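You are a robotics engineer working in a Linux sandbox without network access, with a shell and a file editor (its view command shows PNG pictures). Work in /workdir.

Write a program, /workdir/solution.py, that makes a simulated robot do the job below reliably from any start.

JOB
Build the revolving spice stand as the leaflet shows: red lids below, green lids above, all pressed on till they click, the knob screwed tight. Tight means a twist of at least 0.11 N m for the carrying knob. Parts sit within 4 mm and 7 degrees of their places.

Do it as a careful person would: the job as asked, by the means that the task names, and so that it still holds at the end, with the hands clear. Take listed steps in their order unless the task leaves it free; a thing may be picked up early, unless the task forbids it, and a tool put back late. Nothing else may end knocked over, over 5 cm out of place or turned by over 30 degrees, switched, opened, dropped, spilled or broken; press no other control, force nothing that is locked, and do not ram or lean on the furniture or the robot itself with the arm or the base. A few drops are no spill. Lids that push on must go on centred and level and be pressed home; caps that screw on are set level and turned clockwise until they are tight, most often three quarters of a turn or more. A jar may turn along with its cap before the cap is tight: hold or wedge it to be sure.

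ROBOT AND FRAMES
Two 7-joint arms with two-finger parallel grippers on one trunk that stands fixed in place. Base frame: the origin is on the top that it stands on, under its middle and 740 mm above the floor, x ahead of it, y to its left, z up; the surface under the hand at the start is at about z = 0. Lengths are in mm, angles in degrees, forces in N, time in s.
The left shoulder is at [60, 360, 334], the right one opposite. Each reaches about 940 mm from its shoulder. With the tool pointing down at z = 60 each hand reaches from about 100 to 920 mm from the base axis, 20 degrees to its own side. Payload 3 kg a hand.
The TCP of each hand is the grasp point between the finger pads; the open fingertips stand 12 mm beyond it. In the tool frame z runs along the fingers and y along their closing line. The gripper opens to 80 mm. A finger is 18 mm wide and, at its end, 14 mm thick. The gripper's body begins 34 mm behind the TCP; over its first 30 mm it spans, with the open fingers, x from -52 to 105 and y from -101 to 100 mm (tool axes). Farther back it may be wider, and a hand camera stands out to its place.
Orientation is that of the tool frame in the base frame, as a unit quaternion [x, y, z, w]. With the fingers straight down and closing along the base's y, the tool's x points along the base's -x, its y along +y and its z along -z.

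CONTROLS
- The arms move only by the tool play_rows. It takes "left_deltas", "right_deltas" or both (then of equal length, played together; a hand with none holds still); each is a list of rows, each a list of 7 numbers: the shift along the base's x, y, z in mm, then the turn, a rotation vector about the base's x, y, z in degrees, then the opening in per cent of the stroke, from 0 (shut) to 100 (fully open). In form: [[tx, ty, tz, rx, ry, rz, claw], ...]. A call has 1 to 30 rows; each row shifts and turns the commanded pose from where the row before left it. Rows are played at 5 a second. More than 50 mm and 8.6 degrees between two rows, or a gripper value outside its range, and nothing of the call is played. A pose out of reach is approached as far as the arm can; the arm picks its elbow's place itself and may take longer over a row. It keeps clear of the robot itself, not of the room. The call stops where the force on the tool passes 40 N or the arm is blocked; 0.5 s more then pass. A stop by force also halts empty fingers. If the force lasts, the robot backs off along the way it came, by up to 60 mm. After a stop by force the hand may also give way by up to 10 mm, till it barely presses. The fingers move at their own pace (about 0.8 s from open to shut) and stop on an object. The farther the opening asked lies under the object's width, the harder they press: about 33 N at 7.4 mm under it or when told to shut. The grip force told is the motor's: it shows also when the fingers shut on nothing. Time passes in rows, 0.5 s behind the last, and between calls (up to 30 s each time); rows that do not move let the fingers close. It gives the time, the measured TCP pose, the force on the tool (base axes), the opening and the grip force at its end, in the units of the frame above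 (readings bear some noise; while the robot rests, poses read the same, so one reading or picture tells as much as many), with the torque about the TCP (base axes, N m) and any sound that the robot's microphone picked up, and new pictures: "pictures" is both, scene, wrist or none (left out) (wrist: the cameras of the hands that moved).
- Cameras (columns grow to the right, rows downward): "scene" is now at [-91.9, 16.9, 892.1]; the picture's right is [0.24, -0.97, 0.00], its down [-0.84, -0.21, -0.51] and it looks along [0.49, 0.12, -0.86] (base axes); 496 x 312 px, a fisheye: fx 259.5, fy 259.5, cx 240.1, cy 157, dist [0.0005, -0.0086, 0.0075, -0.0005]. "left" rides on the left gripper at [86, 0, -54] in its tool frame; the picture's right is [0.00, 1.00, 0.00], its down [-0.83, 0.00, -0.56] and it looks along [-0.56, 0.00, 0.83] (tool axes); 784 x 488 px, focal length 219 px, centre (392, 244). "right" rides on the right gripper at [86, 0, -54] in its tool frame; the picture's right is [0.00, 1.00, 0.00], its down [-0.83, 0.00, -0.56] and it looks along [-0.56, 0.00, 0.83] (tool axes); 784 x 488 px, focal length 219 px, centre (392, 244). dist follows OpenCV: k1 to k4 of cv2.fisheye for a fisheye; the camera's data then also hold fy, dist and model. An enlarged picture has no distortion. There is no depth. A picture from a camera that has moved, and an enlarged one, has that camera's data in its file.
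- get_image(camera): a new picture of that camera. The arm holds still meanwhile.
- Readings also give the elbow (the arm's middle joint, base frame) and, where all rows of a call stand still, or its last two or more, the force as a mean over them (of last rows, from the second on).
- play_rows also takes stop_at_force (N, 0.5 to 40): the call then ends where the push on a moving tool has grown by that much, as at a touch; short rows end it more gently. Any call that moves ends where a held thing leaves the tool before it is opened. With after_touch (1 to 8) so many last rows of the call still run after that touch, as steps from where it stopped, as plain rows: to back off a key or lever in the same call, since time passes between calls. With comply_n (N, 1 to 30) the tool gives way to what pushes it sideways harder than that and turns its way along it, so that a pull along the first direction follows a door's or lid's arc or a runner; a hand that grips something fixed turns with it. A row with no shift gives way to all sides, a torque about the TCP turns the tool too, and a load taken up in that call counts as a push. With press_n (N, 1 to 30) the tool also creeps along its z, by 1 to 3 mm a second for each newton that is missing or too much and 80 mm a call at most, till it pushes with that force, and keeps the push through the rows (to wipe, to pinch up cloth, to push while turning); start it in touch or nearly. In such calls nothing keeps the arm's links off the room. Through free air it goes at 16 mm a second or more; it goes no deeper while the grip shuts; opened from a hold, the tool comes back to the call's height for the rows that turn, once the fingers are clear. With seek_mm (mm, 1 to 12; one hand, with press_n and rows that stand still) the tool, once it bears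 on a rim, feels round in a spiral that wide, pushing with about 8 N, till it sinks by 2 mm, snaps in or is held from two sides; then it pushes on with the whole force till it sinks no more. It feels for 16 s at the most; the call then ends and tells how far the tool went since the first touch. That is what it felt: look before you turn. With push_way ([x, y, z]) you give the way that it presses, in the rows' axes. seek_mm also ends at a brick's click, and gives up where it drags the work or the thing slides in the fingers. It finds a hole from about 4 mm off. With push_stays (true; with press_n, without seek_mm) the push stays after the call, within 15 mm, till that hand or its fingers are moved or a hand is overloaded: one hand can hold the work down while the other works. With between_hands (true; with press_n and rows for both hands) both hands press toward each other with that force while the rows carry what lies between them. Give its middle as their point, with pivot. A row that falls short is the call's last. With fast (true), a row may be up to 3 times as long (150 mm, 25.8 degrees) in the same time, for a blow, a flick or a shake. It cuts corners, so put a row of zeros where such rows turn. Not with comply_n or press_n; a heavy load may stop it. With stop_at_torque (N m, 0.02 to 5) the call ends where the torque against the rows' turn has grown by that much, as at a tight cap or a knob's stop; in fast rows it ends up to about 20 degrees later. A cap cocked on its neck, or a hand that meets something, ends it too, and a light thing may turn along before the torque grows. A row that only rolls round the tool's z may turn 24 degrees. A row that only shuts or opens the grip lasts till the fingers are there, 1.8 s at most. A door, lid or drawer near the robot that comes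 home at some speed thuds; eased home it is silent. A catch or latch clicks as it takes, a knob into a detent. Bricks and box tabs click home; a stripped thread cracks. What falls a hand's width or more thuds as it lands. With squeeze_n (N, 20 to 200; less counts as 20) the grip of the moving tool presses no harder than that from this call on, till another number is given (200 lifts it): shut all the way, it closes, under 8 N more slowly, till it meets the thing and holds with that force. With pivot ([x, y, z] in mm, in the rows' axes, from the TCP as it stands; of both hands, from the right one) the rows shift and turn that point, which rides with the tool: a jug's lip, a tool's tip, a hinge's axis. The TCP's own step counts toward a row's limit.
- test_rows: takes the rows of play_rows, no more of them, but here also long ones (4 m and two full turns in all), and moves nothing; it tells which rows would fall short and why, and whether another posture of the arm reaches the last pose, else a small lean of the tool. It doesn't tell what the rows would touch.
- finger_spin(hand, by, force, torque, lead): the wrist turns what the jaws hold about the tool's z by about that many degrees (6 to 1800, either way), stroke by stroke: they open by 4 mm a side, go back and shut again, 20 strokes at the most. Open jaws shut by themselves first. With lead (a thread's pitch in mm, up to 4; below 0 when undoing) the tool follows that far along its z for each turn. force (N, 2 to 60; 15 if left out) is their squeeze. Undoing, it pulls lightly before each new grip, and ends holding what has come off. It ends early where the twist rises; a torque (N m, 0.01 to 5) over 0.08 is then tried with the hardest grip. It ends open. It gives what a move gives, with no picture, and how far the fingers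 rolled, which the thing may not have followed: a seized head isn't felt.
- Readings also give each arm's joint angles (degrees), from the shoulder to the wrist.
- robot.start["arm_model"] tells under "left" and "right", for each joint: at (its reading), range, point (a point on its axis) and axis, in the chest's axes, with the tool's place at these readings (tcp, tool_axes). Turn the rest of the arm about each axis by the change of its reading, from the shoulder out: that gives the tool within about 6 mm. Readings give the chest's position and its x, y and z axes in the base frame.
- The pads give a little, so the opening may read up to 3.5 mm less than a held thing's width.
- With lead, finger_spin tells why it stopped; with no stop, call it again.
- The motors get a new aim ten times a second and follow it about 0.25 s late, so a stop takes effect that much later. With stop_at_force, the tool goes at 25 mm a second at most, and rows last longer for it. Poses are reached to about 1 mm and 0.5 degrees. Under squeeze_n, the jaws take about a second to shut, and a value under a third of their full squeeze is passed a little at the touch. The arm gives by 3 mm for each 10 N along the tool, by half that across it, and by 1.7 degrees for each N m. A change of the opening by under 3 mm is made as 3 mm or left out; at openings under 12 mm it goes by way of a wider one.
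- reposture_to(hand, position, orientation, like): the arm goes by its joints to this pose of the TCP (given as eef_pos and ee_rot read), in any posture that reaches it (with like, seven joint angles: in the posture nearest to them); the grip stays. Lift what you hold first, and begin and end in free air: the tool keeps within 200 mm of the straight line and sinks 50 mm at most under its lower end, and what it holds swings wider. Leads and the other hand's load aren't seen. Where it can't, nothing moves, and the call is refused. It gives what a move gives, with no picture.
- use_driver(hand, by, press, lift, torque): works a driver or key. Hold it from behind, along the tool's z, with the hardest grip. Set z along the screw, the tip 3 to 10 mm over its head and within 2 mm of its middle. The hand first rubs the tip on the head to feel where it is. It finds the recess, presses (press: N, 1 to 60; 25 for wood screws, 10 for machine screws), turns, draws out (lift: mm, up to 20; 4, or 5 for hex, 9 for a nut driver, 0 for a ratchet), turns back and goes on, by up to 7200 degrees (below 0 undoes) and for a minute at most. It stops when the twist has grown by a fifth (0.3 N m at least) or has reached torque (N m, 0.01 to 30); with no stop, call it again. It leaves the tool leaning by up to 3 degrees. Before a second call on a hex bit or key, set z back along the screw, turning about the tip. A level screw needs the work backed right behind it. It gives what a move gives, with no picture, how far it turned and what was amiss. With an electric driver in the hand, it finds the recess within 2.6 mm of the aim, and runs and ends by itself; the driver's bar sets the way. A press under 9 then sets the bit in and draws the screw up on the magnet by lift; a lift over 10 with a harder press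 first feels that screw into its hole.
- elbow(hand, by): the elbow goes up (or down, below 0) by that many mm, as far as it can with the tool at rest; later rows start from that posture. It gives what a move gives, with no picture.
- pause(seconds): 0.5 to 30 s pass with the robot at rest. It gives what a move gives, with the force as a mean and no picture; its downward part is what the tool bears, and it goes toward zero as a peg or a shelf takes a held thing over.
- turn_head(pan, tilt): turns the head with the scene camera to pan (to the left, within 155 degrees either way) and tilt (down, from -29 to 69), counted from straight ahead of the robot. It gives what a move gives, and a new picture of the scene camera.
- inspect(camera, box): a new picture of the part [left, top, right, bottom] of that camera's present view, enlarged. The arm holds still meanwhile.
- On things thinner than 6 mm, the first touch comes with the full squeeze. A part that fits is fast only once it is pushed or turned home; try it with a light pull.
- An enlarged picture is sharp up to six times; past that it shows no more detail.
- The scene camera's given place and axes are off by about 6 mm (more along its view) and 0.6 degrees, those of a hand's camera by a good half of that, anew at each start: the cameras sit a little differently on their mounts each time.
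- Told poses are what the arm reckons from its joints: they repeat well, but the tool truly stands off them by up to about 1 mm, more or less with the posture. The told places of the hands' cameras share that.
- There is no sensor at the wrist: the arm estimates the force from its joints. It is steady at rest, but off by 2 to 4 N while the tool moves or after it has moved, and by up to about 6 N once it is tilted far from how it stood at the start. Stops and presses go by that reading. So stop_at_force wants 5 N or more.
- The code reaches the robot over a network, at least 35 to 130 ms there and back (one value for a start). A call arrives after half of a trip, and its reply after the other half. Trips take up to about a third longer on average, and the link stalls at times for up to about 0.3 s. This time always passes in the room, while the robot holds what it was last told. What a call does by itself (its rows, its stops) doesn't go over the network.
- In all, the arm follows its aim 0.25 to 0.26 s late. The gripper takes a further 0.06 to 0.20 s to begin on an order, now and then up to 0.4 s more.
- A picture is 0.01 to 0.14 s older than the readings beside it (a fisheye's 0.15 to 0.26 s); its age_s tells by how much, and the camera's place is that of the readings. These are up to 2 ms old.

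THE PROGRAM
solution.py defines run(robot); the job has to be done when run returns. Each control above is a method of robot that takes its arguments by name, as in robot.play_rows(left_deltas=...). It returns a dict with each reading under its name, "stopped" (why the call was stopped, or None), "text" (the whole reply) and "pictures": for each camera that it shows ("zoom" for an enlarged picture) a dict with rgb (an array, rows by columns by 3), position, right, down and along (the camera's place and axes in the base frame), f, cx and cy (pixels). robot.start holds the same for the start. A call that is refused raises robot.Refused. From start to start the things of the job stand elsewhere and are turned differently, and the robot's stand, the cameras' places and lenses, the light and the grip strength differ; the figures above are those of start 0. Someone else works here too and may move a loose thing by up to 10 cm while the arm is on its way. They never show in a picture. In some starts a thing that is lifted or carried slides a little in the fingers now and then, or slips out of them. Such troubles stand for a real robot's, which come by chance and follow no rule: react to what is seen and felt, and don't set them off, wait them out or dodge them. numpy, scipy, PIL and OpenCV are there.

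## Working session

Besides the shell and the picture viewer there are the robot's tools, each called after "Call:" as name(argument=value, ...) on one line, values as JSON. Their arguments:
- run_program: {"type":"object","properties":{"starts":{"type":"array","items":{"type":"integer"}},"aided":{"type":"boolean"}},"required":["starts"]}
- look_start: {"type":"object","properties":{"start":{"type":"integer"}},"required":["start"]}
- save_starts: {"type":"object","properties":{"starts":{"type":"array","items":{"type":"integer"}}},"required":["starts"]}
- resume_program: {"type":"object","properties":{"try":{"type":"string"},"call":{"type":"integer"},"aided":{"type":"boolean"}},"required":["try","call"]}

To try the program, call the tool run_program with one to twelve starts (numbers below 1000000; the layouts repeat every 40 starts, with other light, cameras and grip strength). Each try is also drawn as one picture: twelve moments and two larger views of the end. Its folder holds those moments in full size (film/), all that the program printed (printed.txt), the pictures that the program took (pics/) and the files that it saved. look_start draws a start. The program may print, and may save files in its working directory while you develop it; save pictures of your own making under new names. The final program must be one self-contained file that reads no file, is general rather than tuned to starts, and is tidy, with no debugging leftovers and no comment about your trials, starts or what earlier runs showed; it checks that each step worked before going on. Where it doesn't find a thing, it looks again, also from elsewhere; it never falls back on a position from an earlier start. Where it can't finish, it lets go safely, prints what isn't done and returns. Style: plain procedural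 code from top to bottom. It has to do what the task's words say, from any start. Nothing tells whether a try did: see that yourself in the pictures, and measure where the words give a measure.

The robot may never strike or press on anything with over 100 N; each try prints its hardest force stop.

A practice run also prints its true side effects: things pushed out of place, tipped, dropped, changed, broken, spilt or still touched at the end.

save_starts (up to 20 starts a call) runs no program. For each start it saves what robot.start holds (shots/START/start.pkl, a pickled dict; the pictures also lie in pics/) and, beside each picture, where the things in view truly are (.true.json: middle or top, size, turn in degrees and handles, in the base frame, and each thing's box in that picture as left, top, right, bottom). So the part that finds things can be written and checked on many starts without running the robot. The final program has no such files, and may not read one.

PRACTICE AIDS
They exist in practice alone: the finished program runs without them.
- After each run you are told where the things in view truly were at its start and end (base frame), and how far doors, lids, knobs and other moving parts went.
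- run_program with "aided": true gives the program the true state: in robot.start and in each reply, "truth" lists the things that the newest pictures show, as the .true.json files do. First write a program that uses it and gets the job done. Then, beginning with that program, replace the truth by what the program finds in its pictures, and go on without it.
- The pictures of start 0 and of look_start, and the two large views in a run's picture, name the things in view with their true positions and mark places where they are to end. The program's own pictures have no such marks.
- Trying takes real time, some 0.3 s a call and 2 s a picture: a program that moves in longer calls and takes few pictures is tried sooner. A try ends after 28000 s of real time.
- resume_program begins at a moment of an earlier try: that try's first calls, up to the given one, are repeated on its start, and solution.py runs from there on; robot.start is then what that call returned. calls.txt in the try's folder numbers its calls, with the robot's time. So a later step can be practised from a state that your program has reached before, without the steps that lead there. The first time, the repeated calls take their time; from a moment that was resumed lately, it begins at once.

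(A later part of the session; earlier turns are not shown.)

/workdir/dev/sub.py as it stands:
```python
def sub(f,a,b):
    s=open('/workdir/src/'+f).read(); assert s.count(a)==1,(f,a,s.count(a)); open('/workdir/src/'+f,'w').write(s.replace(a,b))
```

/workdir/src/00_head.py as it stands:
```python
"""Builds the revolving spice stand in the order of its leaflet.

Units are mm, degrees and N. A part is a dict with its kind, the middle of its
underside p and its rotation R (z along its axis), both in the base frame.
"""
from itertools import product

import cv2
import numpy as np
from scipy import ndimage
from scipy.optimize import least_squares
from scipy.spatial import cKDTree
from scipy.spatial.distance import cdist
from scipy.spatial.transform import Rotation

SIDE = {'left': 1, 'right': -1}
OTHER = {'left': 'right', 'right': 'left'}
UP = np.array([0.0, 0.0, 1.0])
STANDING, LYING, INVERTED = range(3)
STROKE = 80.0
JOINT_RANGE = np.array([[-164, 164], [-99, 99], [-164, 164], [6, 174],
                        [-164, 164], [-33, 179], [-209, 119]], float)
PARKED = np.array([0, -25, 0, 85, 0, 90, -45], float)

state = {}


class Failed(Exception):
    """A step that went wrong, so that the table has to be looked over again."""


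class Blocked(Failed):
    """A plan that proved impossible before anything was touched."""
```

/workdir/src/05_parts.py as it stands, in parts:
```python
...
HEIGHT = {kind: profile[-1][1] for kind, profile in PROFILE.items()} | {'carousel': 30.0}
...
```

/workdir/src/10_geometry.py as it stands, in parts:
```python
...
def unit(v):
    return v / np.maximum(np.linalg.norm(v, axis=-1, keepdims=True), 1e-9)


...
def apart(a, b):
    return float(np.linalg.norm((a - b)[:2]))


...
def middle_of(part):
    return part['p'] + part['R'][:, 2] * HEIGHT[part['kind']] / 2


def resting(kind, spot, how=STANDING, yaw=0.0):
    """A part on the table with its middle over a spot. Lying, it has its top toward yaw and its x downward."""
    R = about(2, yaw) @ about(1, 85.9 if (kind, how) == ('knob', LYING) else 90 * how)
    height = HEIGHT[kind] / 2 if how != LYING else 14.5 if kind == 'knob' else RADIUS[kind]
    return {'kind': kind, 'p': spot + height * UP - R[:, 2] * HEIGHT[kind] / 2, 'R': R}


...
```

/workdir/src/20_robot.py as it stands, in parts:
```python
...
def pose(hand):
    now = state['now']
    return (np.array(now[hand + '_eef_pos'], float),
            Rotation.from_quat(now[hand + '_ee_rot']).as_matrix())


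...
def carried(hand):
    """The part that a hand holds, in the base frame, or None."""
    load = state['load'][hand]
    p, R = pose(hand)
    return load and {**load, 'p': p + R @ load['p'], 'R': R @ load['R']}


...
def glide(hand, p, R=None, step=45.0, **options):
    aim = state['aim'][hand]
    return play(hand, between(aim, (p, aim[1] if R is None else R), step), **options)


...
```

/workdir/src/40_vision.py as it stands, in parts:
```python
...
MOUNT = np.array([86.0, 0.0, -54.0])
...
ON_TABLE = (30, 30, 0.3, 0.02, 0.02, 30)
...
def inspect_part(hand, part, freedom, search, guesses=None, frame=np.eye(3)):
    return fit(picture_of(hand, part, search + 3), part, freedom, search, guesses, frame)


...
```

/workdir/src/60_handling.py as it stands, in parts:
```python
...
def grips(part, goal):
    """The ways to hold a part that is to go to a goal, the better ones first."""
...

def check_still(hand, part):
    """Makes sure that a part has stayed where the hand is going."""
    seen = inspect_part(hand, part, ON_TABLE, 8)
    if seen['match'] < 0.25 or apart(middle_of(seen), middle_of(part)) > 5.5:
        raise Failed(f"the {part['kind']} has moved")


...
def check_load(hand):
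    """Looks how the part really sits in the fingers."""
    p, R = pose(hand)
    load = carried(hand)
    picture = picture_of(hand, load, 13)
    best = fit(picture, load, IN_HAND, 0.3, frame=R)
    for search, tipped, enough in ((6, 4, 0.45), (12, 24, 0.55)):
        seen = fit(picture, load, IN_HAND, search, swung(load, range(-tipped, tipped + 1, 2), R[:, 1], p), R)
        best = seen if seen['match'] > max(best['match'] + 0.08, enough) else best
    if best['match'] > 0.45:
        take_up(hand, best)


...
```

```bash
cd /workdir; cat src/40_vision.py src/50_survey.py
```

```text
# ------------------------------------------------------------------ seeing

MOUNT = np.array([86.0, 0.0, -54.0])
MOUNT_AXES = np.array([[0, -0.827, -0.562], [1, 0, 0], [0, -0.562, 0.827]])
ON_TABLE = (30, 30, 0.3, 0.02, 0.02, 30)
IN_HAND = (4, 0.7, 5, 1, 4, 3)
ON_STAND = (30, 30, 1, 0.5, 0.5, 30)
UNBOUND = (30, 30, 10, 2, 2, 30)


def corrected(hand, picture):
    """A picture with its camera's place put right and its colours as logarithms."""
    axes = np.stack([picture[k] for k in ('right', 'down', 'along')], 1)
    fix = state['camera fix'][hand]
    return {'eye': picture['position'] + axes @ fix[:3], 'axes': axes @ turned(fix[3:]),
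            'f': picture['f'], 'middle': np.array([picture['cx'], picture['cy']]) - 0.5,
            'log': np.log(picture['rgb'].astype(np.float32) + 8)}


def project(picture, points):
    d = (points - picture['eye']) @ picture['axes']
    return picture['middle'] + picture['f'] * d[..., :2] / np.maximum(d[..., 2:], 1)


def sample(image, pixels):
    """Image values at the pixels; not a number outside it."""
    pixels = pixels.astype(np.float32)
    return cv2.remap(image, pixels[..., 0], pixels[..., 1], cv2.INTER_LINEAR, borderValue=(np.nan,) * 4)


def look(hand, points, margin):
    """An enlarged picture of these points and what lies within margin of them."""
    p, R = pose(hand)
    fix = state['camera fix'][hand]
    axes = R @ MOUNT_AXES
    wide = {'eye': p + R @ MOUNT + axes @ fix[:3], 'axes': axes, 'f': state['focal'][hand],
            'middle': np.array([392.0, 244.0])}
    pixels = project(wide, (points[::3, None] + margin * 0.7 * CORNERS).reshape(-1, 3))
    low = np.clip(pixels.min(0), 0, [740, 450])
    high = np.clip(pixels.max(0), low + [40, 30], [784, 488])
    box = [int(v) for v in (*low, *high)]
    return corrected(hand, call('inspect', camera=hand, box=box)['pictures']['zoom'])


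def rides_on(other, part):
    return part['kind'] == 'carousel' and other.get('cup') is not None and other['tier'] == part.get('tier')


def screens(hand, part):
    """What may hide a part from a hand's camera, as (p, R, cylinders)."""
    p, R = pose(hand)
    fingers = [(r, low, high, 0, s * (opening(hand) / 2 + y))
               for s in (1, -1) for r, low, high, y in ((12, -12, 13, 7), (16, -36, -12, 15))]
    others = [other for other in standing() + [carried(hand)]
              if other is not None and apart(other['p'], part['p']) < 200 and not rides_on(other, part)
              and not (other['kind'] == part['kind'] and np.linalg.norm(other['p'] - part['p']) < 20)
              and not (part['kind'] == 'rod' and other['kind'] == 'foot')]
    return [(p, R, fingers)] + [(other['p'], other['R'], PIECES[other['kind']]) for other in others]


def own_screens(part):
    """The cylinders that move with a part and may hide some of it, a carousel's jars and lids included."""
    own = [(r - 1, low + 2.5, high - 2.5, x, y) for r, low, high, x, y in PIECES[part['kind']] if high > low + 5]
    for other in state['built']:
        if rides_on(other, part):
            x, y, z = (other['p'] - part['p']) @ part['R']
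            own += [(r, z + low, z + high, x, y) for r, low, high, _, _ in PIECES[other['kind']]]
    return own


def hidden(eye, points, screens):
    """Which of the points lie behind a screen."""
    behind = np.zeros(len(points), bool)
    for p, R, cylinders in screens:
        ray = (points - eye) @ R
        last = 1 - 3 / np.linalg.norm(ray, axis=1)
        for radius, low, high, x, y in cylinders:
            start = (eye - p) @ R - [x, y, 0]
            enter, leave = np.sort(np.clip(([[low], [high]] - start[2]) / (ray[:, 2] + 1e-9), 0, last), 0)
            nearest = np.clip(-(ray[:, :2] @ start[:2]) / (np.square(ray[:, :2]).sum(1) + 1e-9), enter, leave)
            behind |= (leave > enter) & (np.linalg.norm(start[:2] + nearest[:, None] * ray[:, :2], axis=1) < radius)
    return behind


def circle(radius, middle, angles, sign=1):
    """Edge points with their tangents; the brighter side lies inside for sign 1."""
    return np.hstack([radius * level(angles) + middle, sign * level(angles + 90)])


def silhouette(kind, eye):
    """Points and tangents of a part's outline for an eye in its own frame."""
    profile = np.array(PROFILE[kind], float)
    run = unit(np.diff(profile, axis=0))
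    toward = bearing(eye)
    facing = profile[:-1, 0] * run[:, 1] + run[:, 0] * (eye[2] - profile[:-1, 1])
    seen = np.degrees(np.arccos(np.clip(facing / np.maximum(run[:, 1] * np.hypot(*eye[:2]), 1e-6), -1, 1)))
    spacing = np.clip(RADIUS[kind] / 20, 0.3, 2)
    found = []
    for j, (r, z) in enumerate(profile[:-1]):
        if run[j, 1] > 0.99 and 0 < seen[j] < 180:
            z_along = np.arange(z + 1, profile[j + 1, 1] - 0.5, spacing * 1.5)[:, None]
            for s in (1, -1):
                found.append(np.hstack([r * level(toward + s * seen[j]) + UP * z_along, s * UP + 0 * z_along]))
        if j and run[j - 1, 0] * run[j, 1] > run[j - 1, 1] * run[j, 0]:
            angles = np.arange(-180, 180, np.degrees(spacing / r))
            below, above = abs(angles) < seen[j - 1], abs(angles) < seen[j]
            found.append(circle(r, z * UP, toward + angles[above & ~below]))
            found.append(circle(r, z * UP, toward + angles[below & ~above], -1))
    return found


def edges(kind, eye):
    """A part's outline and, for an eye above it or close to it, the edges on its top."""
    found = [] if kind == 'rod' else silhouette(kind, eye)
    if kind != 'jar' or eye[2] - HEIGHT[kind] > 0.5 * np.hypot(*eye[:2]) or np.linalg.norm(eye - 50 * UP) < 125:
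        for radius, middle, reach, step, sign in MARKS.get(kind, ()):
            found.append(circle(radius, middle, bearing(eye) + np.arange(-reach, reach, float(step)), sign))
    return np.concatenate(found)


def outline(picture, kind, p, R):
    """A part's edge points, their pixels, and the image directions toward the darker side."""
    found = edges(kind, (picture['eye'] - p) @ R)
    in_view = ~hidden(picture['eye'], p + found[:, :3] @ R.T, picture['screens'] + [(p, R, picture['own'])])
    found = found[in_view] if in_view.sum() > 20 else found
    points = p + found[:, :3] @ R.T
    pixels = project(picture, points)
    along = unit(project(picture, points + 0.1 * found[:, 3:] @ R.T) - pixels)
    return points, pixels, np.stack([-along[:, 1], along[:, 0]], 1)


def slopes(picture, kind, blur):
    """How steeply the part's tint changes across and down the picture, as the height of a step."""
    tint = cv2.GaussianBlur(picture['log'] @ np.float32(TINT[kind]), (0, 0), blur)
    return np.dstack(np.gradient(tint)[::-1]) * np.float32(2.5 * blur)


def step_at(slope, kind, pixels, normals):
    fall = -np.nan_to_num((sample(slope, pixels) * normals).sum(-1))
    return abs(fall) if kind == 'rod' else fall


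def swung(part, angles, axis=UP, pivot=None):
    """The part, turned by each of the angles about an axis."""
    pivot = part['p'] if pivot is None else pivot
    return [(pivot + T @ (part['p'] - pivot), T @ part['R']) for T in (turned(angle * axis) for angle in angles)]


def fit(picture, part, freedom, search, guesses=None, frame=np.eye(3)):
    """Fits a part's edges to a picture. Gives the part as seen, with the share of edges that match.

    It is first sought within search of each guess (p, R), then fitted finely;
    freedom tells how readily it is shifted and turned along the axes of frame.
    """
    kind = part['kind']
    scale = picture['f'] / np.linalg.norm(part['p'] + part['R'][:, 2] * HEIGHT[kind] * 0.8 - picture['eye'])
    pitch = np.clip(search / 10, 0.2, max(1.0, search / 30))
    slope = slopes(picture, kind, max(1.0, 0.6 * pitch * scale))
    line = np.arange(-search, search + 0.01, pitch)
    across = np.argsort(freedom[:3], kind='stable')[1:]
    shifts = np.stack(np.meshgrid(line, line), -1).reshape(-1, 2) @ frame[:, across].T
    best = -np.inf
    for p_try, R_try in guesses or [(part['p'], part['R'])]:
        points, _, normals = outline(picture, kind, p_try, R_try)
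        some = slice(None, None, len(points) // 150 + 1)
        steps = step_at(slope, kind, project(picture, points[some] + shifts[:, None]), normals[some])
        score = np.tanh(steps / 0.12).mean(1)
        if score.max() > best:
            best, p, R = score.max(), p_try + shifts[score.argmax()], R_try

    slope = slopes(picture, kind, max(1.0, 0.2 * scale))
    p0, R0 = p, R
    for reach in (0.4, 0.3, 0.3) if kind == 'rod' else (2.0, 1.5, 1.0, 0.7, 0.7):
        points, pixels, normals = outline(picture, kind, p, R)
        offsets = np.linspace(-1, 1, 25) * max(reach * scale, 2.0)
        steps = step_at(slope, kind, pixels[:, None] + normals[:, None] * offsets[:, None], normals[:, None])
        peak = (steps * np.exp(-np.linspace(-1, 1, 25) ** 2))[:, 1:-1].argmax(1) + 1
        before, top, after = (steps[np.arange(len(peak)), peak + i] for i in (-1, 0, 1))
        between_samples = np.clip(0.5 * (after - before) / np.maximum(2 * top - before - after, 1e-6), -1, 1)
        miss = (offsets[peak] + between_samples * (offsets[1] - offsets[0])) / scale
        strength = np.clip(top / 0.06 - 0.3, 0, 1) * (top >= np.maximum(before, after) * 0.98)
        pull = np.stack([((project(picture, points + 0.1 * e) - pixels) * normals).sum(1) for e in np.eye(3)], 1)
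        pull /= 0.1 * scale
        J = np.hstack([pull @ frame, np.radians(np.cross(points - p, pull) @ frame)])
        done = np.concatenate([(p - p0) @ frame, turn_of(R @ R0.T) @ frame])
        prior, move = np.diag(1 / np.square(freedom)), np.zeros(6)
        for _ in range(4):
            weight = strength / (1 + ((miss - J @ move) / (0.25 * reach)) ** 2) * 2000 / len(miss)
            move = np.linalg.solve(J.T @ (J * weight[:, None]) + prior, J.T @ (weight * miss) - prior @ done)
        p, R = p + frame @ move[:3], turned(frame @ move[3:]) @ R
    inside = ~np.isnan(sample(slope, pixels[None])[0, :, 0])
    match = (strength * (abs(miss - J @ move) < max(0.55 * reach, 0.8 / scale))).sum() / max(inside.sum(), 0.6 * len(miss))
    return {**part, 'p': p, 'R': R, 'match': match}


def right_way(picture, part):
    """The part as it is, or a lid end for end if the end in view shows it to be so."""
    eye = (picture['eye'] - middle_of(part)) @ part['R']
    if not part['kind'].endswith('lid') or abs(eye[2]) < 0.4 * np.linalg.norm(eye):
        return part
    end = middle_of(part) + np.sign(eye[2]) * part['R'][:, 2] * HEIGHT[part['kind']] / 2
    far_side = level(bearing(eye) + np.arange(120, 241, 10.0)) @ part['R'].T
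    light = sample(picture['log'].max(2), project(picture, end + np.arange(14, 20.6, 0.5)[:, None, None] * far_side))
    hollow = np.median(np.nan_to_num(light[3:] - light[:-3]).max(0)) > 0.2
    if hollow == (eye[2] < 0):
        return part
    return {**part, 'p': 2 * middle_of(part) - part['p'], 'R': part['R'] @ about(0, 180)}


def picture_of(hand, part, margin):
    outside = np.concatenate([column(*piece) for piece in PIECES[part['kind']] if piece[0] > 4 or part['kind'] == 'rod'])
    picture = look(hand, part['p'] + outside @ part['R'].T, margin)
    return {**picture, 'screens': screens(hand, part), 'own': own_screens(part)}


def inspect_part(hand, part, freedom, search, guesses=None, frame=np.eye(3)):
    return fit(picture_of(hand, part, search + 3), part, freedom, search, guesses, frame)


def calibrate(hand):
    """Finds how the camera really sits on the hand, from several views of one carousel."""
    carousels = [part for part in state['loose'] if part['kind'] == 'carousel']
    if not carousels:
        raise Failed('no carousel is to be seen')
    carousel = min(carousels, key=lambda part: abs(apart(part['p'], shoulder(hand)) - 480) + part['p'][0] / 2)
    park(OTHER[hand])
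    marks = np.vstack([CUPS + CUP_RIM * UP, 30 * UP])
    heading = bearing(carousel['p'] - shoulder(hand))
    views = []
    for yaw, side in ((70, 60), (0, -70), (-70, 60), (-140, -60), (-35, 0), (35, 0)):
        R = pointing(heading + SIDE[hand] * yaw)
        for height in (170, 230, 300):
            p = carousel['p'] + R @ [20, side, -height] - [30, 0, 0]
            if len(views) < 4 and travel(hand, p, R, margin=15):
                picture = picture_of(hand, carousel, 17)
                guesses = [(p + z * UP, R) for p, R in swung(carousel, (-3, 0, 3)) for z in range(-12, 13, 3)]
                seen = fit(picture, carousel, UNBOUND, 14, guesses)
                if seen['match'] > 0.4:
                    eye, axes = picture['eye'], picture['axes']
                    views.append((eye, axes, (seen['p'] + marks @ seen['R'].T - eye) @ axes))
                break

    def misses(x):
        true = [x[6], x[7], 0] + marks @ about(2, x[8]).T
        apart_from_true = [eye + (x[:3] + local @ turned(x[3:6]).T) @ axes.T - true for eye, axes, local in views]
        return np.concatenate([np.ravel(apart_from_true), x[:3] * 0.15, x[3:6] * 1.5])

    if len(views) < 3:
        raise Failed(f'the {hand} camera did not see a carousel well enough')
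    result = least_squares(misses, [0, 0, 0, 0, 0, 0, *carousel['p'][:2], bearing(carousel['R'][:, 0])])
    if abs(result.fun[:-6]).max() > 2:
        raise Failed(f'the views of the {hand} camera do not agree')
    state['camera fix'][hand] = state['camera fix'][hand] + result.x[:6]
    state['calibrated'].append(hand)




# ------------------------------------------------------ surveying the table

CELL = 3.0
GRID = np.stack(np.meshgrid(np.arange(0, 900, CELL), np.arange(-801, 801, CELL), [0.0], indexing='ij'), -1)[:, :, 0]
VIEWPOINTS = ((330, 440, 30), (590, 440, 12), (600, 260, 12), (600, 70, 12), (310, 90, 30))


def shades(picture):
    """Redness, lightness and blueness against the table's; not a number where the hand is in view."""
    log = cv2.GaussianBlur(picture['log'], (0, 0), 0.7)
    image = np.dstack([log[..., 0] - log[..., 1], log.mean(2), log[..., 2] - log[..., 0]])
    v, u = np.indices(log.shape[:2])
    side = abs(u - 392)
    image[(v > 395) | ((v > 285) & (side > 55 + 0.3 * (v - 285)) & (side < 135 + 1.1 * (v - 285)))] = np.nan

    def terms(u, v):
        u, v = u / 392 - 1, v / 244 - 1
        return np.stack([1 + 0 * u, u, v, u * u, u * v, v * v], -1).astype(np.float32)

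    pixels = project(picture, GRID[40:235:3, 65:470:3])
    values = sample(image, pixels)
    valid = ~np.isnan(values[..., 0])
    A, values = terms(*pixels[valid].T), values[valid]
    miss = values - np.median(values[GRID[40:235:3, 65:470:3, 0][valid] < 580], 0)
    for tolerance in (2.0, 1.5, 1.0):
        table = (abs(miss) < tolerance * np.array([0.025, 0.25, 0.035])).all(1)
        field = np.linalg.solve(A[table].T @ A[table] + np.diag([0, 1, 1, 3, 3, 3]), A[table].T @ values[table])
        miss = values - A @ field
    return image - terms(u, v) @ field.astype(np.float32)


def top_views(pictures, *heights):
    """What the five steepest pictures show over every cell at each height."""
    views, slants = [], []
    for picture in pictures:
        view = np.array([sample(picture['shades'], project(picture, GRID + z * UP)) for z in heights])
        slant = np.linalg.norm((GRID - picture['eye'])[..., :2], axis=2) / picture['eye'][2]
        slant[np.isnan(view[..., 0]).any(0)] = 9
        view[:, slant > 1.3] = np.nan
        views.append(view)
        slants.append(slant)
    return np.take_along_axis(np.stack(views, 1), np.argsort(slants, axis=0)[None, :5, ..., None], 1)


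def agreed(evidence):
    """The lower median of the views, where there are any."""
    count = (~np.isnan(evidence)).sum(0, keepdims=True)
    return np.nan_to_num(np.take_along_axis(np.sort(evidence, 0), np.maximum(count - 1, 0) // 2, 0)[0])


def ramp(value, zero, one):
    return np.clip((value - zero) / (one - zero), 0, 1)


def disc_mean(image, outer, inner=-1.0):
    n = int(outer / CELL) + 1
    r = CELL * np.hypot(*np.mgrid[-n:n + 1, -n:n + 1])
    kernel = ((r <= outer) & (r > inner)).astype(np.float32)
    return cv2.filter2D(image.astype(np.float32), -1, kernel / kernel.sum())


def spot_score(sign, radius):
    """How much a sign fills a disc and not the ring round it."""
    return disc_mean(sign, radius) - disc_mean(sign, radius + 16, radius + 8)


def near(p, radius):
    return np.hypot(GRID[..., 0] - p[0], GRID[..., 1] - p[1]) < radius


def read_table(pictures):
    """Maps of the table: where it is covered, where by brown card, and how much each cell looks like each part."""
    for picture in pictures:
        picture['shades'] = shades(picture)
    views = top_views(pictures, 7, 35, 60, 70)
    red, light, blue = np.moveaxis(views[0], -1, 0)
    odd = np.maximum(ramp(abs(red), 0.05, 0.13), ramp(blue, 0.04, 0.12))
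    bare = ndimage.binary_opening(ndimage.median_filter(np.nan_to_num(odd, nan=1).min(0), 3) < 0.5, iterations=2)
    labels = ndimage.label(bare)[0]
    bare = labels == np.bincount(labels[bare]).argmax()
    upright = views[:3, ..., 2].min(0)
    scores = {
        'foot': spot_score(agreed(ramp(blue, 0.1, 0.22) * ramp(-light, -0.3, 0)), 63),
        'carousel': spot_score(agreed(ramp(blue, 0.03, 0.1) * ramp(light, -0.3, 0)), 77),
        'red lid': spot_score(agreed(ramp(red, 0.25, 0.5)), 20),
        'green lid': spot_score(agreed(ramp(-red, 0.15, 0.35)), 20),
        'knob': np.maximum(*(spot_score(agreed(ramp(view[..., 2], 0.1, 0.22) * ramp(-view[..., 1], 0.05, 0.3)), 13)
                             for view in views[::3])),
        'spacer': spot_score(agreed(ramp(views[3, ..., 1], 0.2, 0.7)), 11) * ramp(disc_mean(agreed(upright), 9), 0, 0.03),
        'jar': spot_score(agreed(ramp(upright, 0.02, 0.14)), 19),
    }
    if len(state['built']) > 1:
        scores['foot'] = spot_score(~bare & near(state['axis'], 190), 80)
    bulky = disc_mean(disc_mean(bare, 33) < 0.01, 39) > 0.001
    for kind, score in scores.items():
        score -= np.maximum(disc_mean(~bare, RADIUS[kind] + 26, RADIUS[kind] + 16) - 0.4, 0)
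        score[bulky & (RADIUS[kind] < 30)] = 0
    scores['anything'] = disc_mean(~bare & ~bulky, 25)
    return {'bare': bare, 'card': agreed(red) > 0.1, 'scores': scores}


def furniture_of(maps, free):
    """Points on the carton and the leaning leaflet, which stand behind the parts."""
    blocked = ndimage.binary_opening(~maps['bare'] & free & (GRID[..., 0] > 520), np.ones((15, 15)))
    heights = np.zeros(blocked.shape)
    labels, count = ndimage.label(blocked)
    for i in range(1, count + 1):
        piece = labels == i
        front = np.percentile(GRID[piece, 0], 0.5)
        slope = np.clip(15 + 1.9 * (GRID[piece, 0] - front), 0, 275)
        heights[piece] = 125 if maps['card'][piece].mean() > 0.4 else slope
    heights = ndimage.maximum_filter(heights, 3)[::3, ::3]
    solid = heights[..., None] > np.arange(0, 300, 12)
    i, j, k = np.nonzero(solid & ~ndimage.binary_erosion(solid, border_value=1))
    return GRID[3 * i, 3 * j] + 12 * (k[:, None] + 0.5) * UP


def table_area(bare):
    """The cells where a part may stand, and the back, right and left bounds of the room."""
    sides = GRID[0, bare[50:170].mean(0) > 0.5, 1]
    back = GRID[bare.sum(1) > 25, 0, 0].max()
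    free = (GRID[..., 0] < back) & (GRID[..., 1] > sides.min() + 15) & (GRID[..., 1] < sides.max() - 25)
    free &= ~(near((45, 360), 100) | near((45, -360), 100) | near((0, 0), 65))
    return free, (back, sides.min(), sides.max() + 40)


def survey():
    """Pictures of the whole table from above, by both hands, from other places each time."""
    shots = []
    offset = 25 * level(120.0 * state['surveys']) * (state['surveys'] > 0)
    state['surveys'] += 1
    for hand in SIDE:
        park(OTHER[hand])
        state['gap'][hand] = STROKE
        for x, y, tilt in VIEWPOINTS:
            if travel(hand, np.array([x, y * SIDE[hand], 370.0]) + offset, pointing(0, tilt), margin=15):
                shots.append((hand, call('get_image', camera=hand)['pictures'][hand]))
    return shots


def overlook(spot):
    """Brings a camera high over a spot, that of the hand already at work if it can. Gives the hand, or None."""
    R = pointing(0, 20)
    for hand in sorted(SIDE, key=lambda hand: pose(hand)[0][2]):
        inward, outward = unit([450, 150 * SIDE[hand], 0] - spot), unit((spot - shoulder(hand)) * [1, 1, 0])
        for shift in [far * inward for far in (0, 70, 140, 210)] + [140 * outward, 210 * outward, 300 * inward]:
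            p = spot + shift + 330 * UP
            if posture(hand, p, R) is not None:
                park(OTHER[hand])
                if travel(hand, p, R, margin=25):
                    return hand
    return None


def recognise(hand, kind, spot):
    """The part near a spot as a close look shows it, whichever way up it is, with its match."""
    part = resting(kind, spot)
    picture = picture_of(hand, part, 15 if kind == 'carousel' else 60)
    if kind == 'carousel':
        freedom = ON_TABLE if hand in state['calibrated'] else UNBOUND
        return fit(picture, part, freedom, 14, swung(part, range(-45, 45, 3)))
    fits = [fit(picture, part, ON_TABLE, 18)]
    if fits[0]['match'] < 0.75:
        part = resting(kind, spot, LYING)
        part = fit(picture, part, ON_TABLE, 30, swung(part, range(0, 360, 10), pivot=spot))
        fits += [fit(picture, part, ON_TABLE, 8, swung(part, range(end - 8, end + 9, 2), pivot=middle_of(part)))
                 for end in (0, 180)]
        fits += [fit(picture, resting(kind, spot, INVERTED), ON_TABLE, 18)] if kind == 'jar' else []
    return right_way(picture, max(fits, key=lambda seen: seen['match']))


def missing(kind):
    """How many parts of a kind have not been seen for sure."""
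    return COUNT[kind] - sum(part['kind'] == kind and part.get('trust', 1) > 0.75 for part in standing())


def peak(score, free):
    cell = np.unravel_index(np.where(free, score, 0).argmax(), score.shape)
    return GRID[cell].copy(), score[cell] * free[cell]


def collect(kind, score, free):
    """Looks closely at the free peaks of a score for the missing parts of a kind, and takes their cells out of free."""
    for _ in range(missing(kind) + 3):
        spot, height = peak(score, free)
        if not missing(kind) or height < 0.22:
            return
        score = score * ~near(spot, RADIUS[kind] + 12)
        hand = overlook(spot)
        part = hand and recognise(hand, kind, spot)
        if part and part['match'] > 0.36 and all(apart(middle_of(part), middle_of(other)) > 22 for other in state['loose']):
            state['loose'].append({**part, 'trust': part['match'] + height / 2})
            for end in (part['p'], middle_of(part), 2 * middle_of(part) - part['p']):
                free &= ~near(end, RADIUS[kind] + 8)


def take_stock(shots, kinds):
    """Notes where the stand, the loose parts of these kinds and the furniture are."""
    maps = read_table([corrected(*shot) for shot in shots])
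    scores = maps['scores']
    free, state['walls'] = table_area(maps['bare'])
    spot, height = peak(scores['foot'], free)
    if height < 0.4:
        raise Failed('the stand is not to be seen')
    if len(state['built']) < 2 or apart(spot, state['axis']) > 15:
        state['axis'] = spot
    state['built'] = [renewed(part) for part in state['built']] or [place_of('foot', 0)]
    free &= ~near(state['axis'], 84)

    for part in state['loose']:
        scores[part['kind']] += 0.25 * (near(middle_of(part), 8) & ~maps['bare'])
    state['loose'] = []
    for kind in kinds:
        collect(kind, scores[kind], free)
    for kind in list(kinds)[1:]:
        collect(kind, scores['anything'], free)
    for part in sorted(state['loose'], key=lambda part: part['trust']):
        if sum(other['kind'] == part['kind'] for other in standing()) > COUNT[part['kind']]:
            state['loose'] = [other for other in state['loose'] if other is not part]
        else:
            free &= ~near(middle_of(part), RADIUS[part['kind']] + 25)
    strange = GRID[::3, ::3][((scores['anything'] > 0.45) & free)[::3, ::3]]
    state['furniture'] = np.concatenate([furniture_of(maps, free)] + [strange + z * UP for z in range(0, 71, 14)])
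```

```bash
cd /workdir; cat build.sh dev/none.py dev/res.sh dev/t.sh dev/sum.py dev/sub.py; ls dev | tr '\n' ' '; ls
```

```text
#!/bin/bash
# build.sh [experiment.py [state.pkl]]
cd /workdir
if [ -z "$1" ]; then cat src/*.py > solution.py; exit; fi
cat src/*.py dev/dbg.py > solution.py
if [ -n "$2" ]; then python3 -c "
import sys,base64,zlib
print('BLOB=%r'%base64.b64encode(zlib.compress(open('$2','rb').read())))" >> solution.py; fi
cat $1 >> solution.py
python3 -c "import ast;ast.parse(open('solution.py').read())"

#!/bin/bash
# res.sh [extra.py] run/state.pkl ... : solution that goes on from whichever saved state fits the resumed moment
cd /workdir
X=dev/none.py; if [[ $1 == *.py ]]; then X=$1; shift; fi
cat src/*.py dev/dbg.py > solution.py
python3 - "$@" >> solution.py <<'P'
import sys,base64,zlib,pickle
b=[]
for a in sys.argv[1:]:
    raw=open('/workdir/runs/'+a,'rb').read(); now=pickle.loads(raw)[0]['_now']
    b.append((list(now['left_eef_pos'])+list(now['right_eef_pos']),base64.b64encode(zlib.compress(raw))))
print('BLOBS=%r'%b)
print('''
def begin(robot):
    here=np.array(list(robot.start['left_eef_pos'])+list(robot.start['right_eef_pos']))
    d,blob=min((np.linalg.norm(here-p),blob) for p,blob in BLOBS)
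    if d<8: load_state(robot,blob); state['quiet']=True
    else: print('NO STATE FITS',d)
''')
P
cat $X >> solution.py
python3 -c "import ast;ast.parse(open('solution.py').read())"
#!/bin/bash
# t.sh run pattern
d=/workdir/runs/$1
grep -E "${2:-.}" $d/trace.txt | sed -E 's/ +/ /g; s/\[ /[/g; s/ \]/]/g; s/ moved/ mv/; s/the force on the tool changed.*got/TOUCH/; s/play_rows //; s/ match//' | cut -c1-${W:-150}
#!/usr/bin/env python3
"""sum.py 'run glob': troubles in short"""
import sys,glob,re
for d in sorted(sum([glob.glob('/workdir/runs/'+a) for a in sys.argv[1:]],[])):
    L=[re.sub(r' +',' ',l.strip()).replace('[ ','[').replace(' ]',']') for l in open(d+'/trace.txt')]
    print('==',d.split('/')[-1],'built',sum('BUILT' in l for l in L)); last=None; out=[]; truth=None; after=False
    for l in L:
        n=re.match(r'\[(\d+)',l); n=n[1] if n else '?'
        if 'PICK' in l: last=l.split('PICK ')[1].split(' cpu')[0]
        if 'TRUTH' in l: truth=l.split('unmatched ')[1].split(' d ')[0]
        if 'FAILED' in l:
            m=l.split('FAILED ')[1].replace('the ','').replace(' hand lost its load',' LOST')
            out.append('%s %s%s'%(n,m,' <'+last+'>' if 'purpose' not in m and last else '')); after=True; last=None
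        if ' survey ' in l and after:
            out[-1]+=' | truth %s | n %s'%(truth,l.split(' n ')[1]); after=False; truth=None
    prev=None
    for o in out:
        key=re.sub(r'[-\d.]+','',o.split('|')[0])
        if key!=prev or 'LOST' in o: print('  ',o[:230])
        prev=key
def sub(f,a,b):
    s=open('/workdir/src/'+f).read(); assert s.count(a)==1,(f,a,s.count(a)); open('/workdir/src/'+f,'w').write(s.replace(a,b))
H.py S.py c1.py c2.py c3.py c4.py c5.py c6.py dbg.py drop.py e1.py e10.py e11.py e2.py e3.py e4.py e5.py e6.py e7.py e8.py e9.py e_ends.py e_flip.py f1.py f10.py f11.py f2.py f3.py f4.py f5.py f6.py f7.py f8.py f9.py fitdim.py kin.py lib0.py none.py prof.py res.sh row.py show.py slides.py sub.py sum.py sv.py sv2.py t.sh tr.sh u.py v1.py v2.py why.py build.sh
dev
pics
runs
shots
solution.py
src
src_bak3
src_bak4
start0
tmp
```

```bash
cd /workdir; cat dev/dbg.py; cat dev/drop.py; ls runs | tr '\n' ' '
```

```text
# ---- development only
import pickle as _pk, time as _tm, os as _os
np.set_printoptions(linewidth=220,suppress=True,precision=2)
_n={'call':0,'fit':0}
def log(*a):
    with open('trace.txt','a') as f: print('[%d t=%.0f]'%(_n['call'],state['now'].get('t',0) if 'now' in state else 0),*a,file=f)
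_call=call
def call(control,**k):
    _n['call']+=1
    try: r=_call(control,**k)
    except Exception as e:
        log('REFUSED',control,e); raise
    extra=[l for l in r['text'].split('\n') if not l.startswith(('left_','right_','chest','head','t:','every row','left joints','right joints')) and 'times; it has' not in l and l.strip()]
    opts={a:b for a,b in k.items() if not a.endswith('deltas') and a not in('like','orientation','position','box','camera','hand')}
    h=k.get('hand') or ('left' if 'left_deltas' in k else 'right')
    if control not in('inspect','get_image') and (extra or opts or r.get('stopped')):
        log(control,h,opts,'p',r.get(h+'_eef_pos'),'F',r.get(h+'_ft_force'),'T',r.get(h+'_ft_torque'),'open',r.get(h+'_opening'),'|',' / '.join(extra)[:420])
    return r
_fit=fit
def fit(picture,part,freedom,search,turns=None,frame=np.eye(3)):
    s=_fit(picture,part,freedom,search,turns,frame); _n['fit']+=1
    im=np.clip((np.exp(picture['log'])-8),0,255); im=np.clip(im*(130/im.mean()),0,255).astype(np.uint8)[...,::-1].copy()
    for u,v in outline(picture,part['kind'],s['p'],s['R'])[1][::2]:
        if abs(u)<3000 and abs(v)<3000: cv2.circle(im,(int(u*16),int(v*16)),16,(255,0,255),-1,cv2.LINE_AA,4)
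    im=im[::-1,::-1].copy(); cv2.putText(im,'%d %s %.2f'%(_n['fit'],part['kind'],s['match']),(5,25),0,.8,(0,255,255),2)
    cv2.imwrite('fit_%03d.jpg'%_n['fit'],im,[1,85])
    _pk.dump(({**picture,'log':None,'rgb':cv2.imencode('.png',np.rint(np.exp(picture['log'])-8).astype(np.uint8))[1]},{k:v for k,v in part.items() if k in('kind','p','R')},freedom,search,turns,frame),open('fit_%03d.pkl'%_n['fit'],'wb'))
    log('fit',_n['fit'],part['kind'],'match %.2f'%s['match'],'p',s['p'],'moved',(s['p']-part['p'])@frame,'turn',turn_of(s['R']@part['R'].T)@frame)
    return s
_read=read_table
def read_table(pictures,*a):
    _pk.dump(([{**p,'log':None,'rgb':cv2.imencode('.png',np.rint(np.exp(p['log'])-8).astype(np.uint8))[1]} for p in pictures],[{k:v for k,v in b.items() if k in('kind','p','R')} for b in state['built']]),open('survey_%d.pkl'%state['surveys'],'wb'))
    return _read(pictures,*a)
_stock=take_stock
def take_stock(shots,kinds):
    state['quiet']=True
    _stock(shots,kinds); state['quiet']=len(kinds)<2
    log('survey',len(shots),'walls',np.array(state['walls']),'axis',state['axis'][:2],'n',len(state['loose'])+len(state['built']),'; '.join('%s %d %d%s %.2f'%(p['kind'][:3],*p['p'][:2],' LI'[attitude(p)].strip(),p['match']) for p in state['loose'] if attitude(p) or p['match']<.7))
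def save_state(name):
    keep={k:v for k,v in state.items() if k not in('robot','now','views')}
    keep['_now']={k:v for k,v in state['now'].items() if k.startswith(('left_','right_'))}
    for p in keep['loose']+keep['built']+[l for l in keep['load'].values() if l]: p.pop('picture',None)
    _pk.dump((keep,_n),open(name+'.pkl','wb')); log('SAVED',name)
def load_state(robot,blob):
    import base64,zlib
    keep,n=_pk.loads(zlib.decompress(base64.b64decode(blob))); keep.pop('_now',0); state.update(keep,robot=robot,now=dict(robot.start)); _n.update(n)
def _failed(self,*a):
    Exception.__init__(self,*a); log('FAILED',*a); save_state('failed_%d'%_n['call'])
Failed.__init__=_failed
_pick=pick
def pick(hand,part,grip):
    log('PICK',part['kind'],hand,part['p'],'tilt',grip['tilt'],'cpu %.0f'%_tm.process_time()); return _pick(hand,part,grip)
_lower=lower
def lower(hand,by,*a):
    r=_lower(hand,by,*a); c=carried(hand)
    if c: log('LOWER',c['kind'],'by %.0f'%by,a,'rel',c['p']-state['axis'],r,'lag %.1f'%(pose(hand)[0][2]-state['aim'][hand][0][2]))
    return r
_said=set()
_call2=call
def call(control,**k):
    r=_call2(control,**k)
    for t in r.get('truth') or []:
        if state.get('quiet',True) or not any(w in t['name'] for w in('jar','spacer','foot','knob')): continue
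        c=np.array(t['centre']); mine=state['loose']+state['built']+[x for x in map(carried,SIDE) if x]+([renewed(state['pending'])] if state['pending'] else [])
        d=min(np.linalg.norm(m['p']+m['R'][:,2]*(81 if m['kind']=='foot' else HEIGHT[m['kind']]/2)-c) for m in mine)
        key=(t['name'],*np.round(c/10))
        if (d>12 or (t.get('tilt',0)>10 and 'knob' not in t['name'] and c[2]<40)) and key not in _said:
            _said.add(key); log('TRUTH unmatched',t['name'],c,'tilt',t.get('tilt'),'d %.0f'%d,'hands',pose('left')[0].round(),pose('right')[0].round())
    return r
_confirm=confirm
def confirm(hand,goal):
    _confirm(hand,goal); log('BUILT',goal['kind'],goal['tier'],goal['cup']); save_state('s%d'%_n['call'])
# ---- development only: drops loads on purpose to practise recovery
P_DROP=0.3; FAR=450
_d={'left':None,'rng':None}
_pick2=pick
def pick(hand,part,grip):
    if _d['rng'] is None: _d['rng']=np.random.default_rng(int(abs(part['p'][0])*1000))
    _d['left']=_d['rng'].uniform(70,FAR) if _d['rng'].random()<P_DROP else None
    return _pick2(hand,part,grip)
_play=play
def play(hand,poses,may_stop=False,**o):
    if state['load'][hand] and _d['left'] is not None and not o:
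        p=state['aim'][hand][0]
        for i,(q,R) in enumerate(poses):
            _d['left']-=np.linalg.norm(q-p); p=q
            if _d['left']<0:
                _d['left']=None; k=max(0,i-4)
                if k: _play(hand,poses[:k])
                rows,end=rows_for(hand,poses[k:i+1])
                for r in rows[-2:]: r[6]=min(100,(state['grip'][hand]['width']+12)/0.8)
                call('play_rows',**{hand+'_deltas':rows}); state['aim'][hand]=pose(hand)
                kind=state['load'][hand]['kind']; state['load'][hand]=None
                raise Failed('the %s hand lost its load on purpose: %s at %s'%(hand,kind,pose(hand)[0].round()))
    return _play(hand,poses,may_stop,**o)
002_start1 003_start1 004_start1 005_start1 006_start1 007_start0 007_start2 008_start0 008_start10 008_start11 008_start13 008_start16 008_start18 008_start5 008_start6 009_start2 010_start2 011_start2 012_start2 013_start2 014_start2 015_start2 016_start2 017_start2 018_start2 019_start2 020_start2 021_start2 022_start2 023_start2 024_start2 025_start2 026_start2 027_start2 028_start1 028_start5 029_start1 029_start13 029_start5 030_start0 030_start1 030_start13 030_start2 030_start3 030_start4 031_start0 032_start0 033_start2 033_start4 033_start5 033_start6 034_start6 034_start7 035_start7 035_start8 036_start0 036_start1 036_start10 036_start11 036_start12 036_start3 036_start6 036_start7 036_start8 036_start9 037_start1 037_start11 037_start12 037_start3 037_start6 037_start7 037_start8 037_start9 h_11_0.pkl h_2_1.pkl h_6_0.pkl h_7_1.pkl 
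```

```bash
cd /workdir; W=230 dev/t.sh 037_start12 . | grep -n "" | sed -n '/fit 258/,/fit 268/p' | cut -d: -f2- | head -40
```

```text
[869 t=946] fit 258 green lid 1.00 p [375.08 -61.58 241.33] mv [-1.01 -0.02 0.29] turn [0.08 0.04 0.19]
[871 t=950] left {'stop_at_force': 6} p [376.6, -60.4, 197.7] F [0.2, -0.7, 3.1] T [0.16, 0.23, -0.03] open 44.3 | stopped in row 6 (left hand): TOUCH
[871 t=950] LOWER green lid by 29 (6,) rel [41.09 -35.89 181.31] True lag 0.0
[872 t=951] left {'stop_at_force': 12} p [376.6, -60.4, 196.0] F [0.3, -0.5, 2.1] T [0.27, 0.11, -0.18] open 44.6 | heard: snap / stopped in row 3 (left hand): TOUCH
[872 t=951] LOWER green lid by 13 (12,) rel [41.1 -35.92 179.61] True lag 0.0
[875 t=954] fit 259 green lid 0.94 p [375.05 -59.37 181.6] mv [-0.28 1.28 -0.4] turn [0.8 -0.56 -0.1]
[875 t=954] BUILT green lid 1 3
[875 t=954] SAVED s875
[875 t=954] PICK knob right [81.38 44.41 10.81] tilt 62 cpu 89
[882 t=968] fit 260 knob 0.67 p [79.15 44.45 10.9] mv [-2.22 0.05 0.09] turn [-0. 0. -0.81]
[884 t=969] fit 261 knob 0.50 p [78.73 44.19 10.83] mv [-0.43 -0.27 -0.06] turn [0. -0. -0.09]
[885 t=972] right {'stop_at_force': 9} p [141.7, 64.5, 17.1] F [1.1, -0.8, -0.5] T [0.03, 0.07, -0.19] open 47.1 | 
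[886 t=972] fit 262 knob 0.71 p [83.73 36.45 11.48] mv [4.58 -8. 0.58] turn [0. -0. 7.4]
[893 t=984] fit 263 knob 0.64 p [388.27 175.35 48.55] mv [0.04 -0.04 -1.23] turn [-0.06 -0.37 -1.02]
[893 t=984] fit 264 knob 0.72 p [383.93 178.25 49.16] mv [-1.84 -0.39 -6.11] turn [-0.06 -4.53 -0.76]
[893 t=984] fit 265 knob 0.72 p [404.3 165.96 51.53] mv [11.35 0.09 13.81] turn [0.04 14.77 -1.27]
[895 t=987] right {'stop_at_force': 6} p [435.3, 147.7, 66.3] F [0.8, -0.1, 4.3] T [0.21, 0.28, -0.35] open 31.0 | stopped in row 3 (right hand): TOUCH
[895 t=987] LOWER knob by 14 (6,) rel [103.57 172.27 1.11] True lag 0.0
[897 t=990] PICK knob left [438. 147. 0.] tilt 0 cpu 90
[904 t=1002] fit 266 knob 0.13 p [429.25 149.08 0.] mv [-8.75 2.08 0.] turn [0. -0. 0.03]
[904 t=1002] FAILED the knob is not where it was
[904 t=1002] SAVED failed_904
[949 t=1042] fit 267 knob 0.16 p [425.63 147.85 0.] mv [-6.37 3.85 0.] turn [-0. -0. 0.]
[949 t=1042] fit 268 knob 0.46 p [419.83 158.66 11.6] mv [26.33 14.66 -0.14] turn [0. 0. -51.29]
```

```bash
cd /workdir; cp -r src src_bak5; cd dev; python3 - <<'P'
from sub import sub
sub('60_handling.py','''def check_still(hand, part):
    """Makes sure that a part has stayed where the hand is going."""
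    seen = inspect_part(hand, part, ON_TABLE, 8)
    if seen['match'] < 0.25 or apart(middle_of(seen), middle_of(part)) > 5.5:
''','''def check_still(hand, part, in_full_view):
    """Makes sure that a part has stayed where the hand is going."""
    seen = inspect_part(hand, part, ON_TABLE, 8)
    shifted = apart(middle_of(seen), middle_of(part)) > 5.5
    if (shifted or seen['match'] < 0.25) if in_full_view else (shifted and seen['match'] > 0.5):
''')
sub('60_handling.py','''    check_still(hand, part)
    glide(hand, take['p'], step=15''','''    check_still(hand, part, in_full_view=True)
    glide(hand, take['p'], step=15''')
sub('60_handling.py','''    check_still(hand, part)
    close_on''','''    check_still(hand, part, in_full_view=False)
    close_on''')
sub('60_handling.py','''    """Looks how the part really sits in the fingers."""
    p, R = pose(hand)
    load = carried(hand)
    picture''','''    """Looks how the part really sits in the fingers, unless it points at the camera, which hides its tilt."""
    p, R = pose(hand)
    load = carried(hand)
    if abs(unit(p + R @ MOUNT - middle_of(load)) @ load['R'][:, 2]) > 0.96:
        return
    picture''')
P
cd ..; python3 - <<'P'
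import numpy as np
exec(open('/workdir/src/00_head.py').read()+''.join(open('/workdir/src/'+f).read() for f in ['05_parts.py','10_geometry.py','20_robot.py','30_room.py','40_vision.py','50_survey.py','60_handling.py']))
for kind in ['knob','spacer','jar','red lid','carousel']:
  for how in (0,1):
    if kind=='carousel' and how: continue
    part=resting(kind,np.zeros(3),how)
    for goal in ({'kind':kind},{'kind':kind,'tier':0})[:2 if kind=='carousel' else 1]:
      print(kind,how,[(round(g['tilt']),round(abs(unit(g['p']+g['R']@MOUNT-UP*HEIGHT[kind]/2)[2]),2)) for g in grips(part,goal)])
P
```

```text
knob 0 [(0, np.float64(0.7)), (15, np.float64(0.83)), (-15, np.float64(0.53)), (30, np.float64(0.93)), (-30, np.float64(0.32)), (38, np.float64(0.96)), (46, np.float64(0.99)), (54, np.float64(1.0)), (65, np.float64(1.0))]
knob 1 [(-45, np.float64(0.04)), (70, np.float64(0.98)), (62, np.float64(1.0)), (-52, np.float64(0.08)), (82, np.float64(0.94)), (89, np.float64(0.9)), (-86, np.float64(0.67)), (-65, np.float64(0.31)), (115, np.float64(0.69)), (135, np.float64(0.44)), (-110, np.float64(0.95))]
spacer 0 [(0, np.float64(0.71)), (15, np.float64(0.84)), (-15, np.float64(0.54)), (30, np.float64(0.93)), (-30, np.float64(0.33)), (38, np.float64(0.97)), (46, np.float64(0.99)), (54, np.float64(1.0)), (65, np.float64(1.0))]
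spacer 1 [(-45, np.float64(0.0)), (70, np.float64(0.98)), (62, np.float64(0.99)), (-52, np.float64(0.11)), (82, np.float64(0.92)), (89, np.float64(0.88)), (-86, np.float64(0.66)), (-65, np.float64(0.33)), (115, np.float64(0.65)), (135, np.float64(0.4)), (-110, np.float64(0.94)), (96, np.float64(0.0)), (96, np.float64(0.0)), (126, np.float64(0.0)), (126, np.float64(0.0)), (124, np.float64(0.0)), (124, np.float64(0.0))]
jar 0 [(0, np.float64(0.61)), (15, np.float64(0.78)), (-15, np.float64(0.4)), (30, np.float64(0.91)), (-30, np.float64(0.15)), (38, np.float64(0.95)), (46, np.float64(0.98)), (54, np.float64(1.0)), (65, np.float64(0.99))]
jar 1 [(-45, np.float64(0.1)), (70, np.float64(0.98)), (62, np.float64(1.0)), (-52, np.float64(0.22)), (82, np.float64(0.92)), (89, np.float64(0.87)), (-86, np.float64(0.74)), (-65, np.float64(0.43)), (115, np.float64(0.6)), (135, np.float64(0.32)), (-110, np.float64(0.96)), (96, np.float64(0.0)), (96, np.float64(0.0)), (126, np.float64(0.0)), (126, np.float64(0.0)), (124, np.float64(0.0)), (124, np.float64(0.0))]
red lid 0 [(0, np.float64(0.56)), (15, np.float64(0.76)), (-15, np.float64(0.35)), (30, np.float64(0.9)), (-30, np.float64(0.11)), (38, np.float64(0.95)), (46, np.float64(0.98)), (54, np.float64(1.0))]
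red lid 1 [(-45, np.float64(0.14)), (70, np.float64(0.97)), (62, np.float64(0.99)), (-52, np.float64(0.26)), (82, np.float64(0.91)), (89, np.float64(0.85)), (-86, np.float64(0.75)), (-65, np.float64(0.47)), (115, np.float64(0.57)), (135, np.float64(0.28)), (-110, np.float64(0.96))]
carousel 0 [(0, np.float64(0.59)), (15, np.float64(0.77)), (-15, np.float64(0.37)), (30, np.float64(0.9)), (-30, np.float64(0.12)), (38, np.float64(0.95)), (46, np.float64(0.98)), (54, np.float64(1.0)), (65, np.float64(0.99))]
carousel 0 [(0, np.float64(0.39)), (0, np.float64(0.39)), (15, np.float64(0.56)), (15, np.float64(0.56)), (-15, np.float64(0.23)), (-15, np.float64(0.23))]
```

```bash
cd /workdir; ./build.sh dev/none.py
```

```text
(no output)
```

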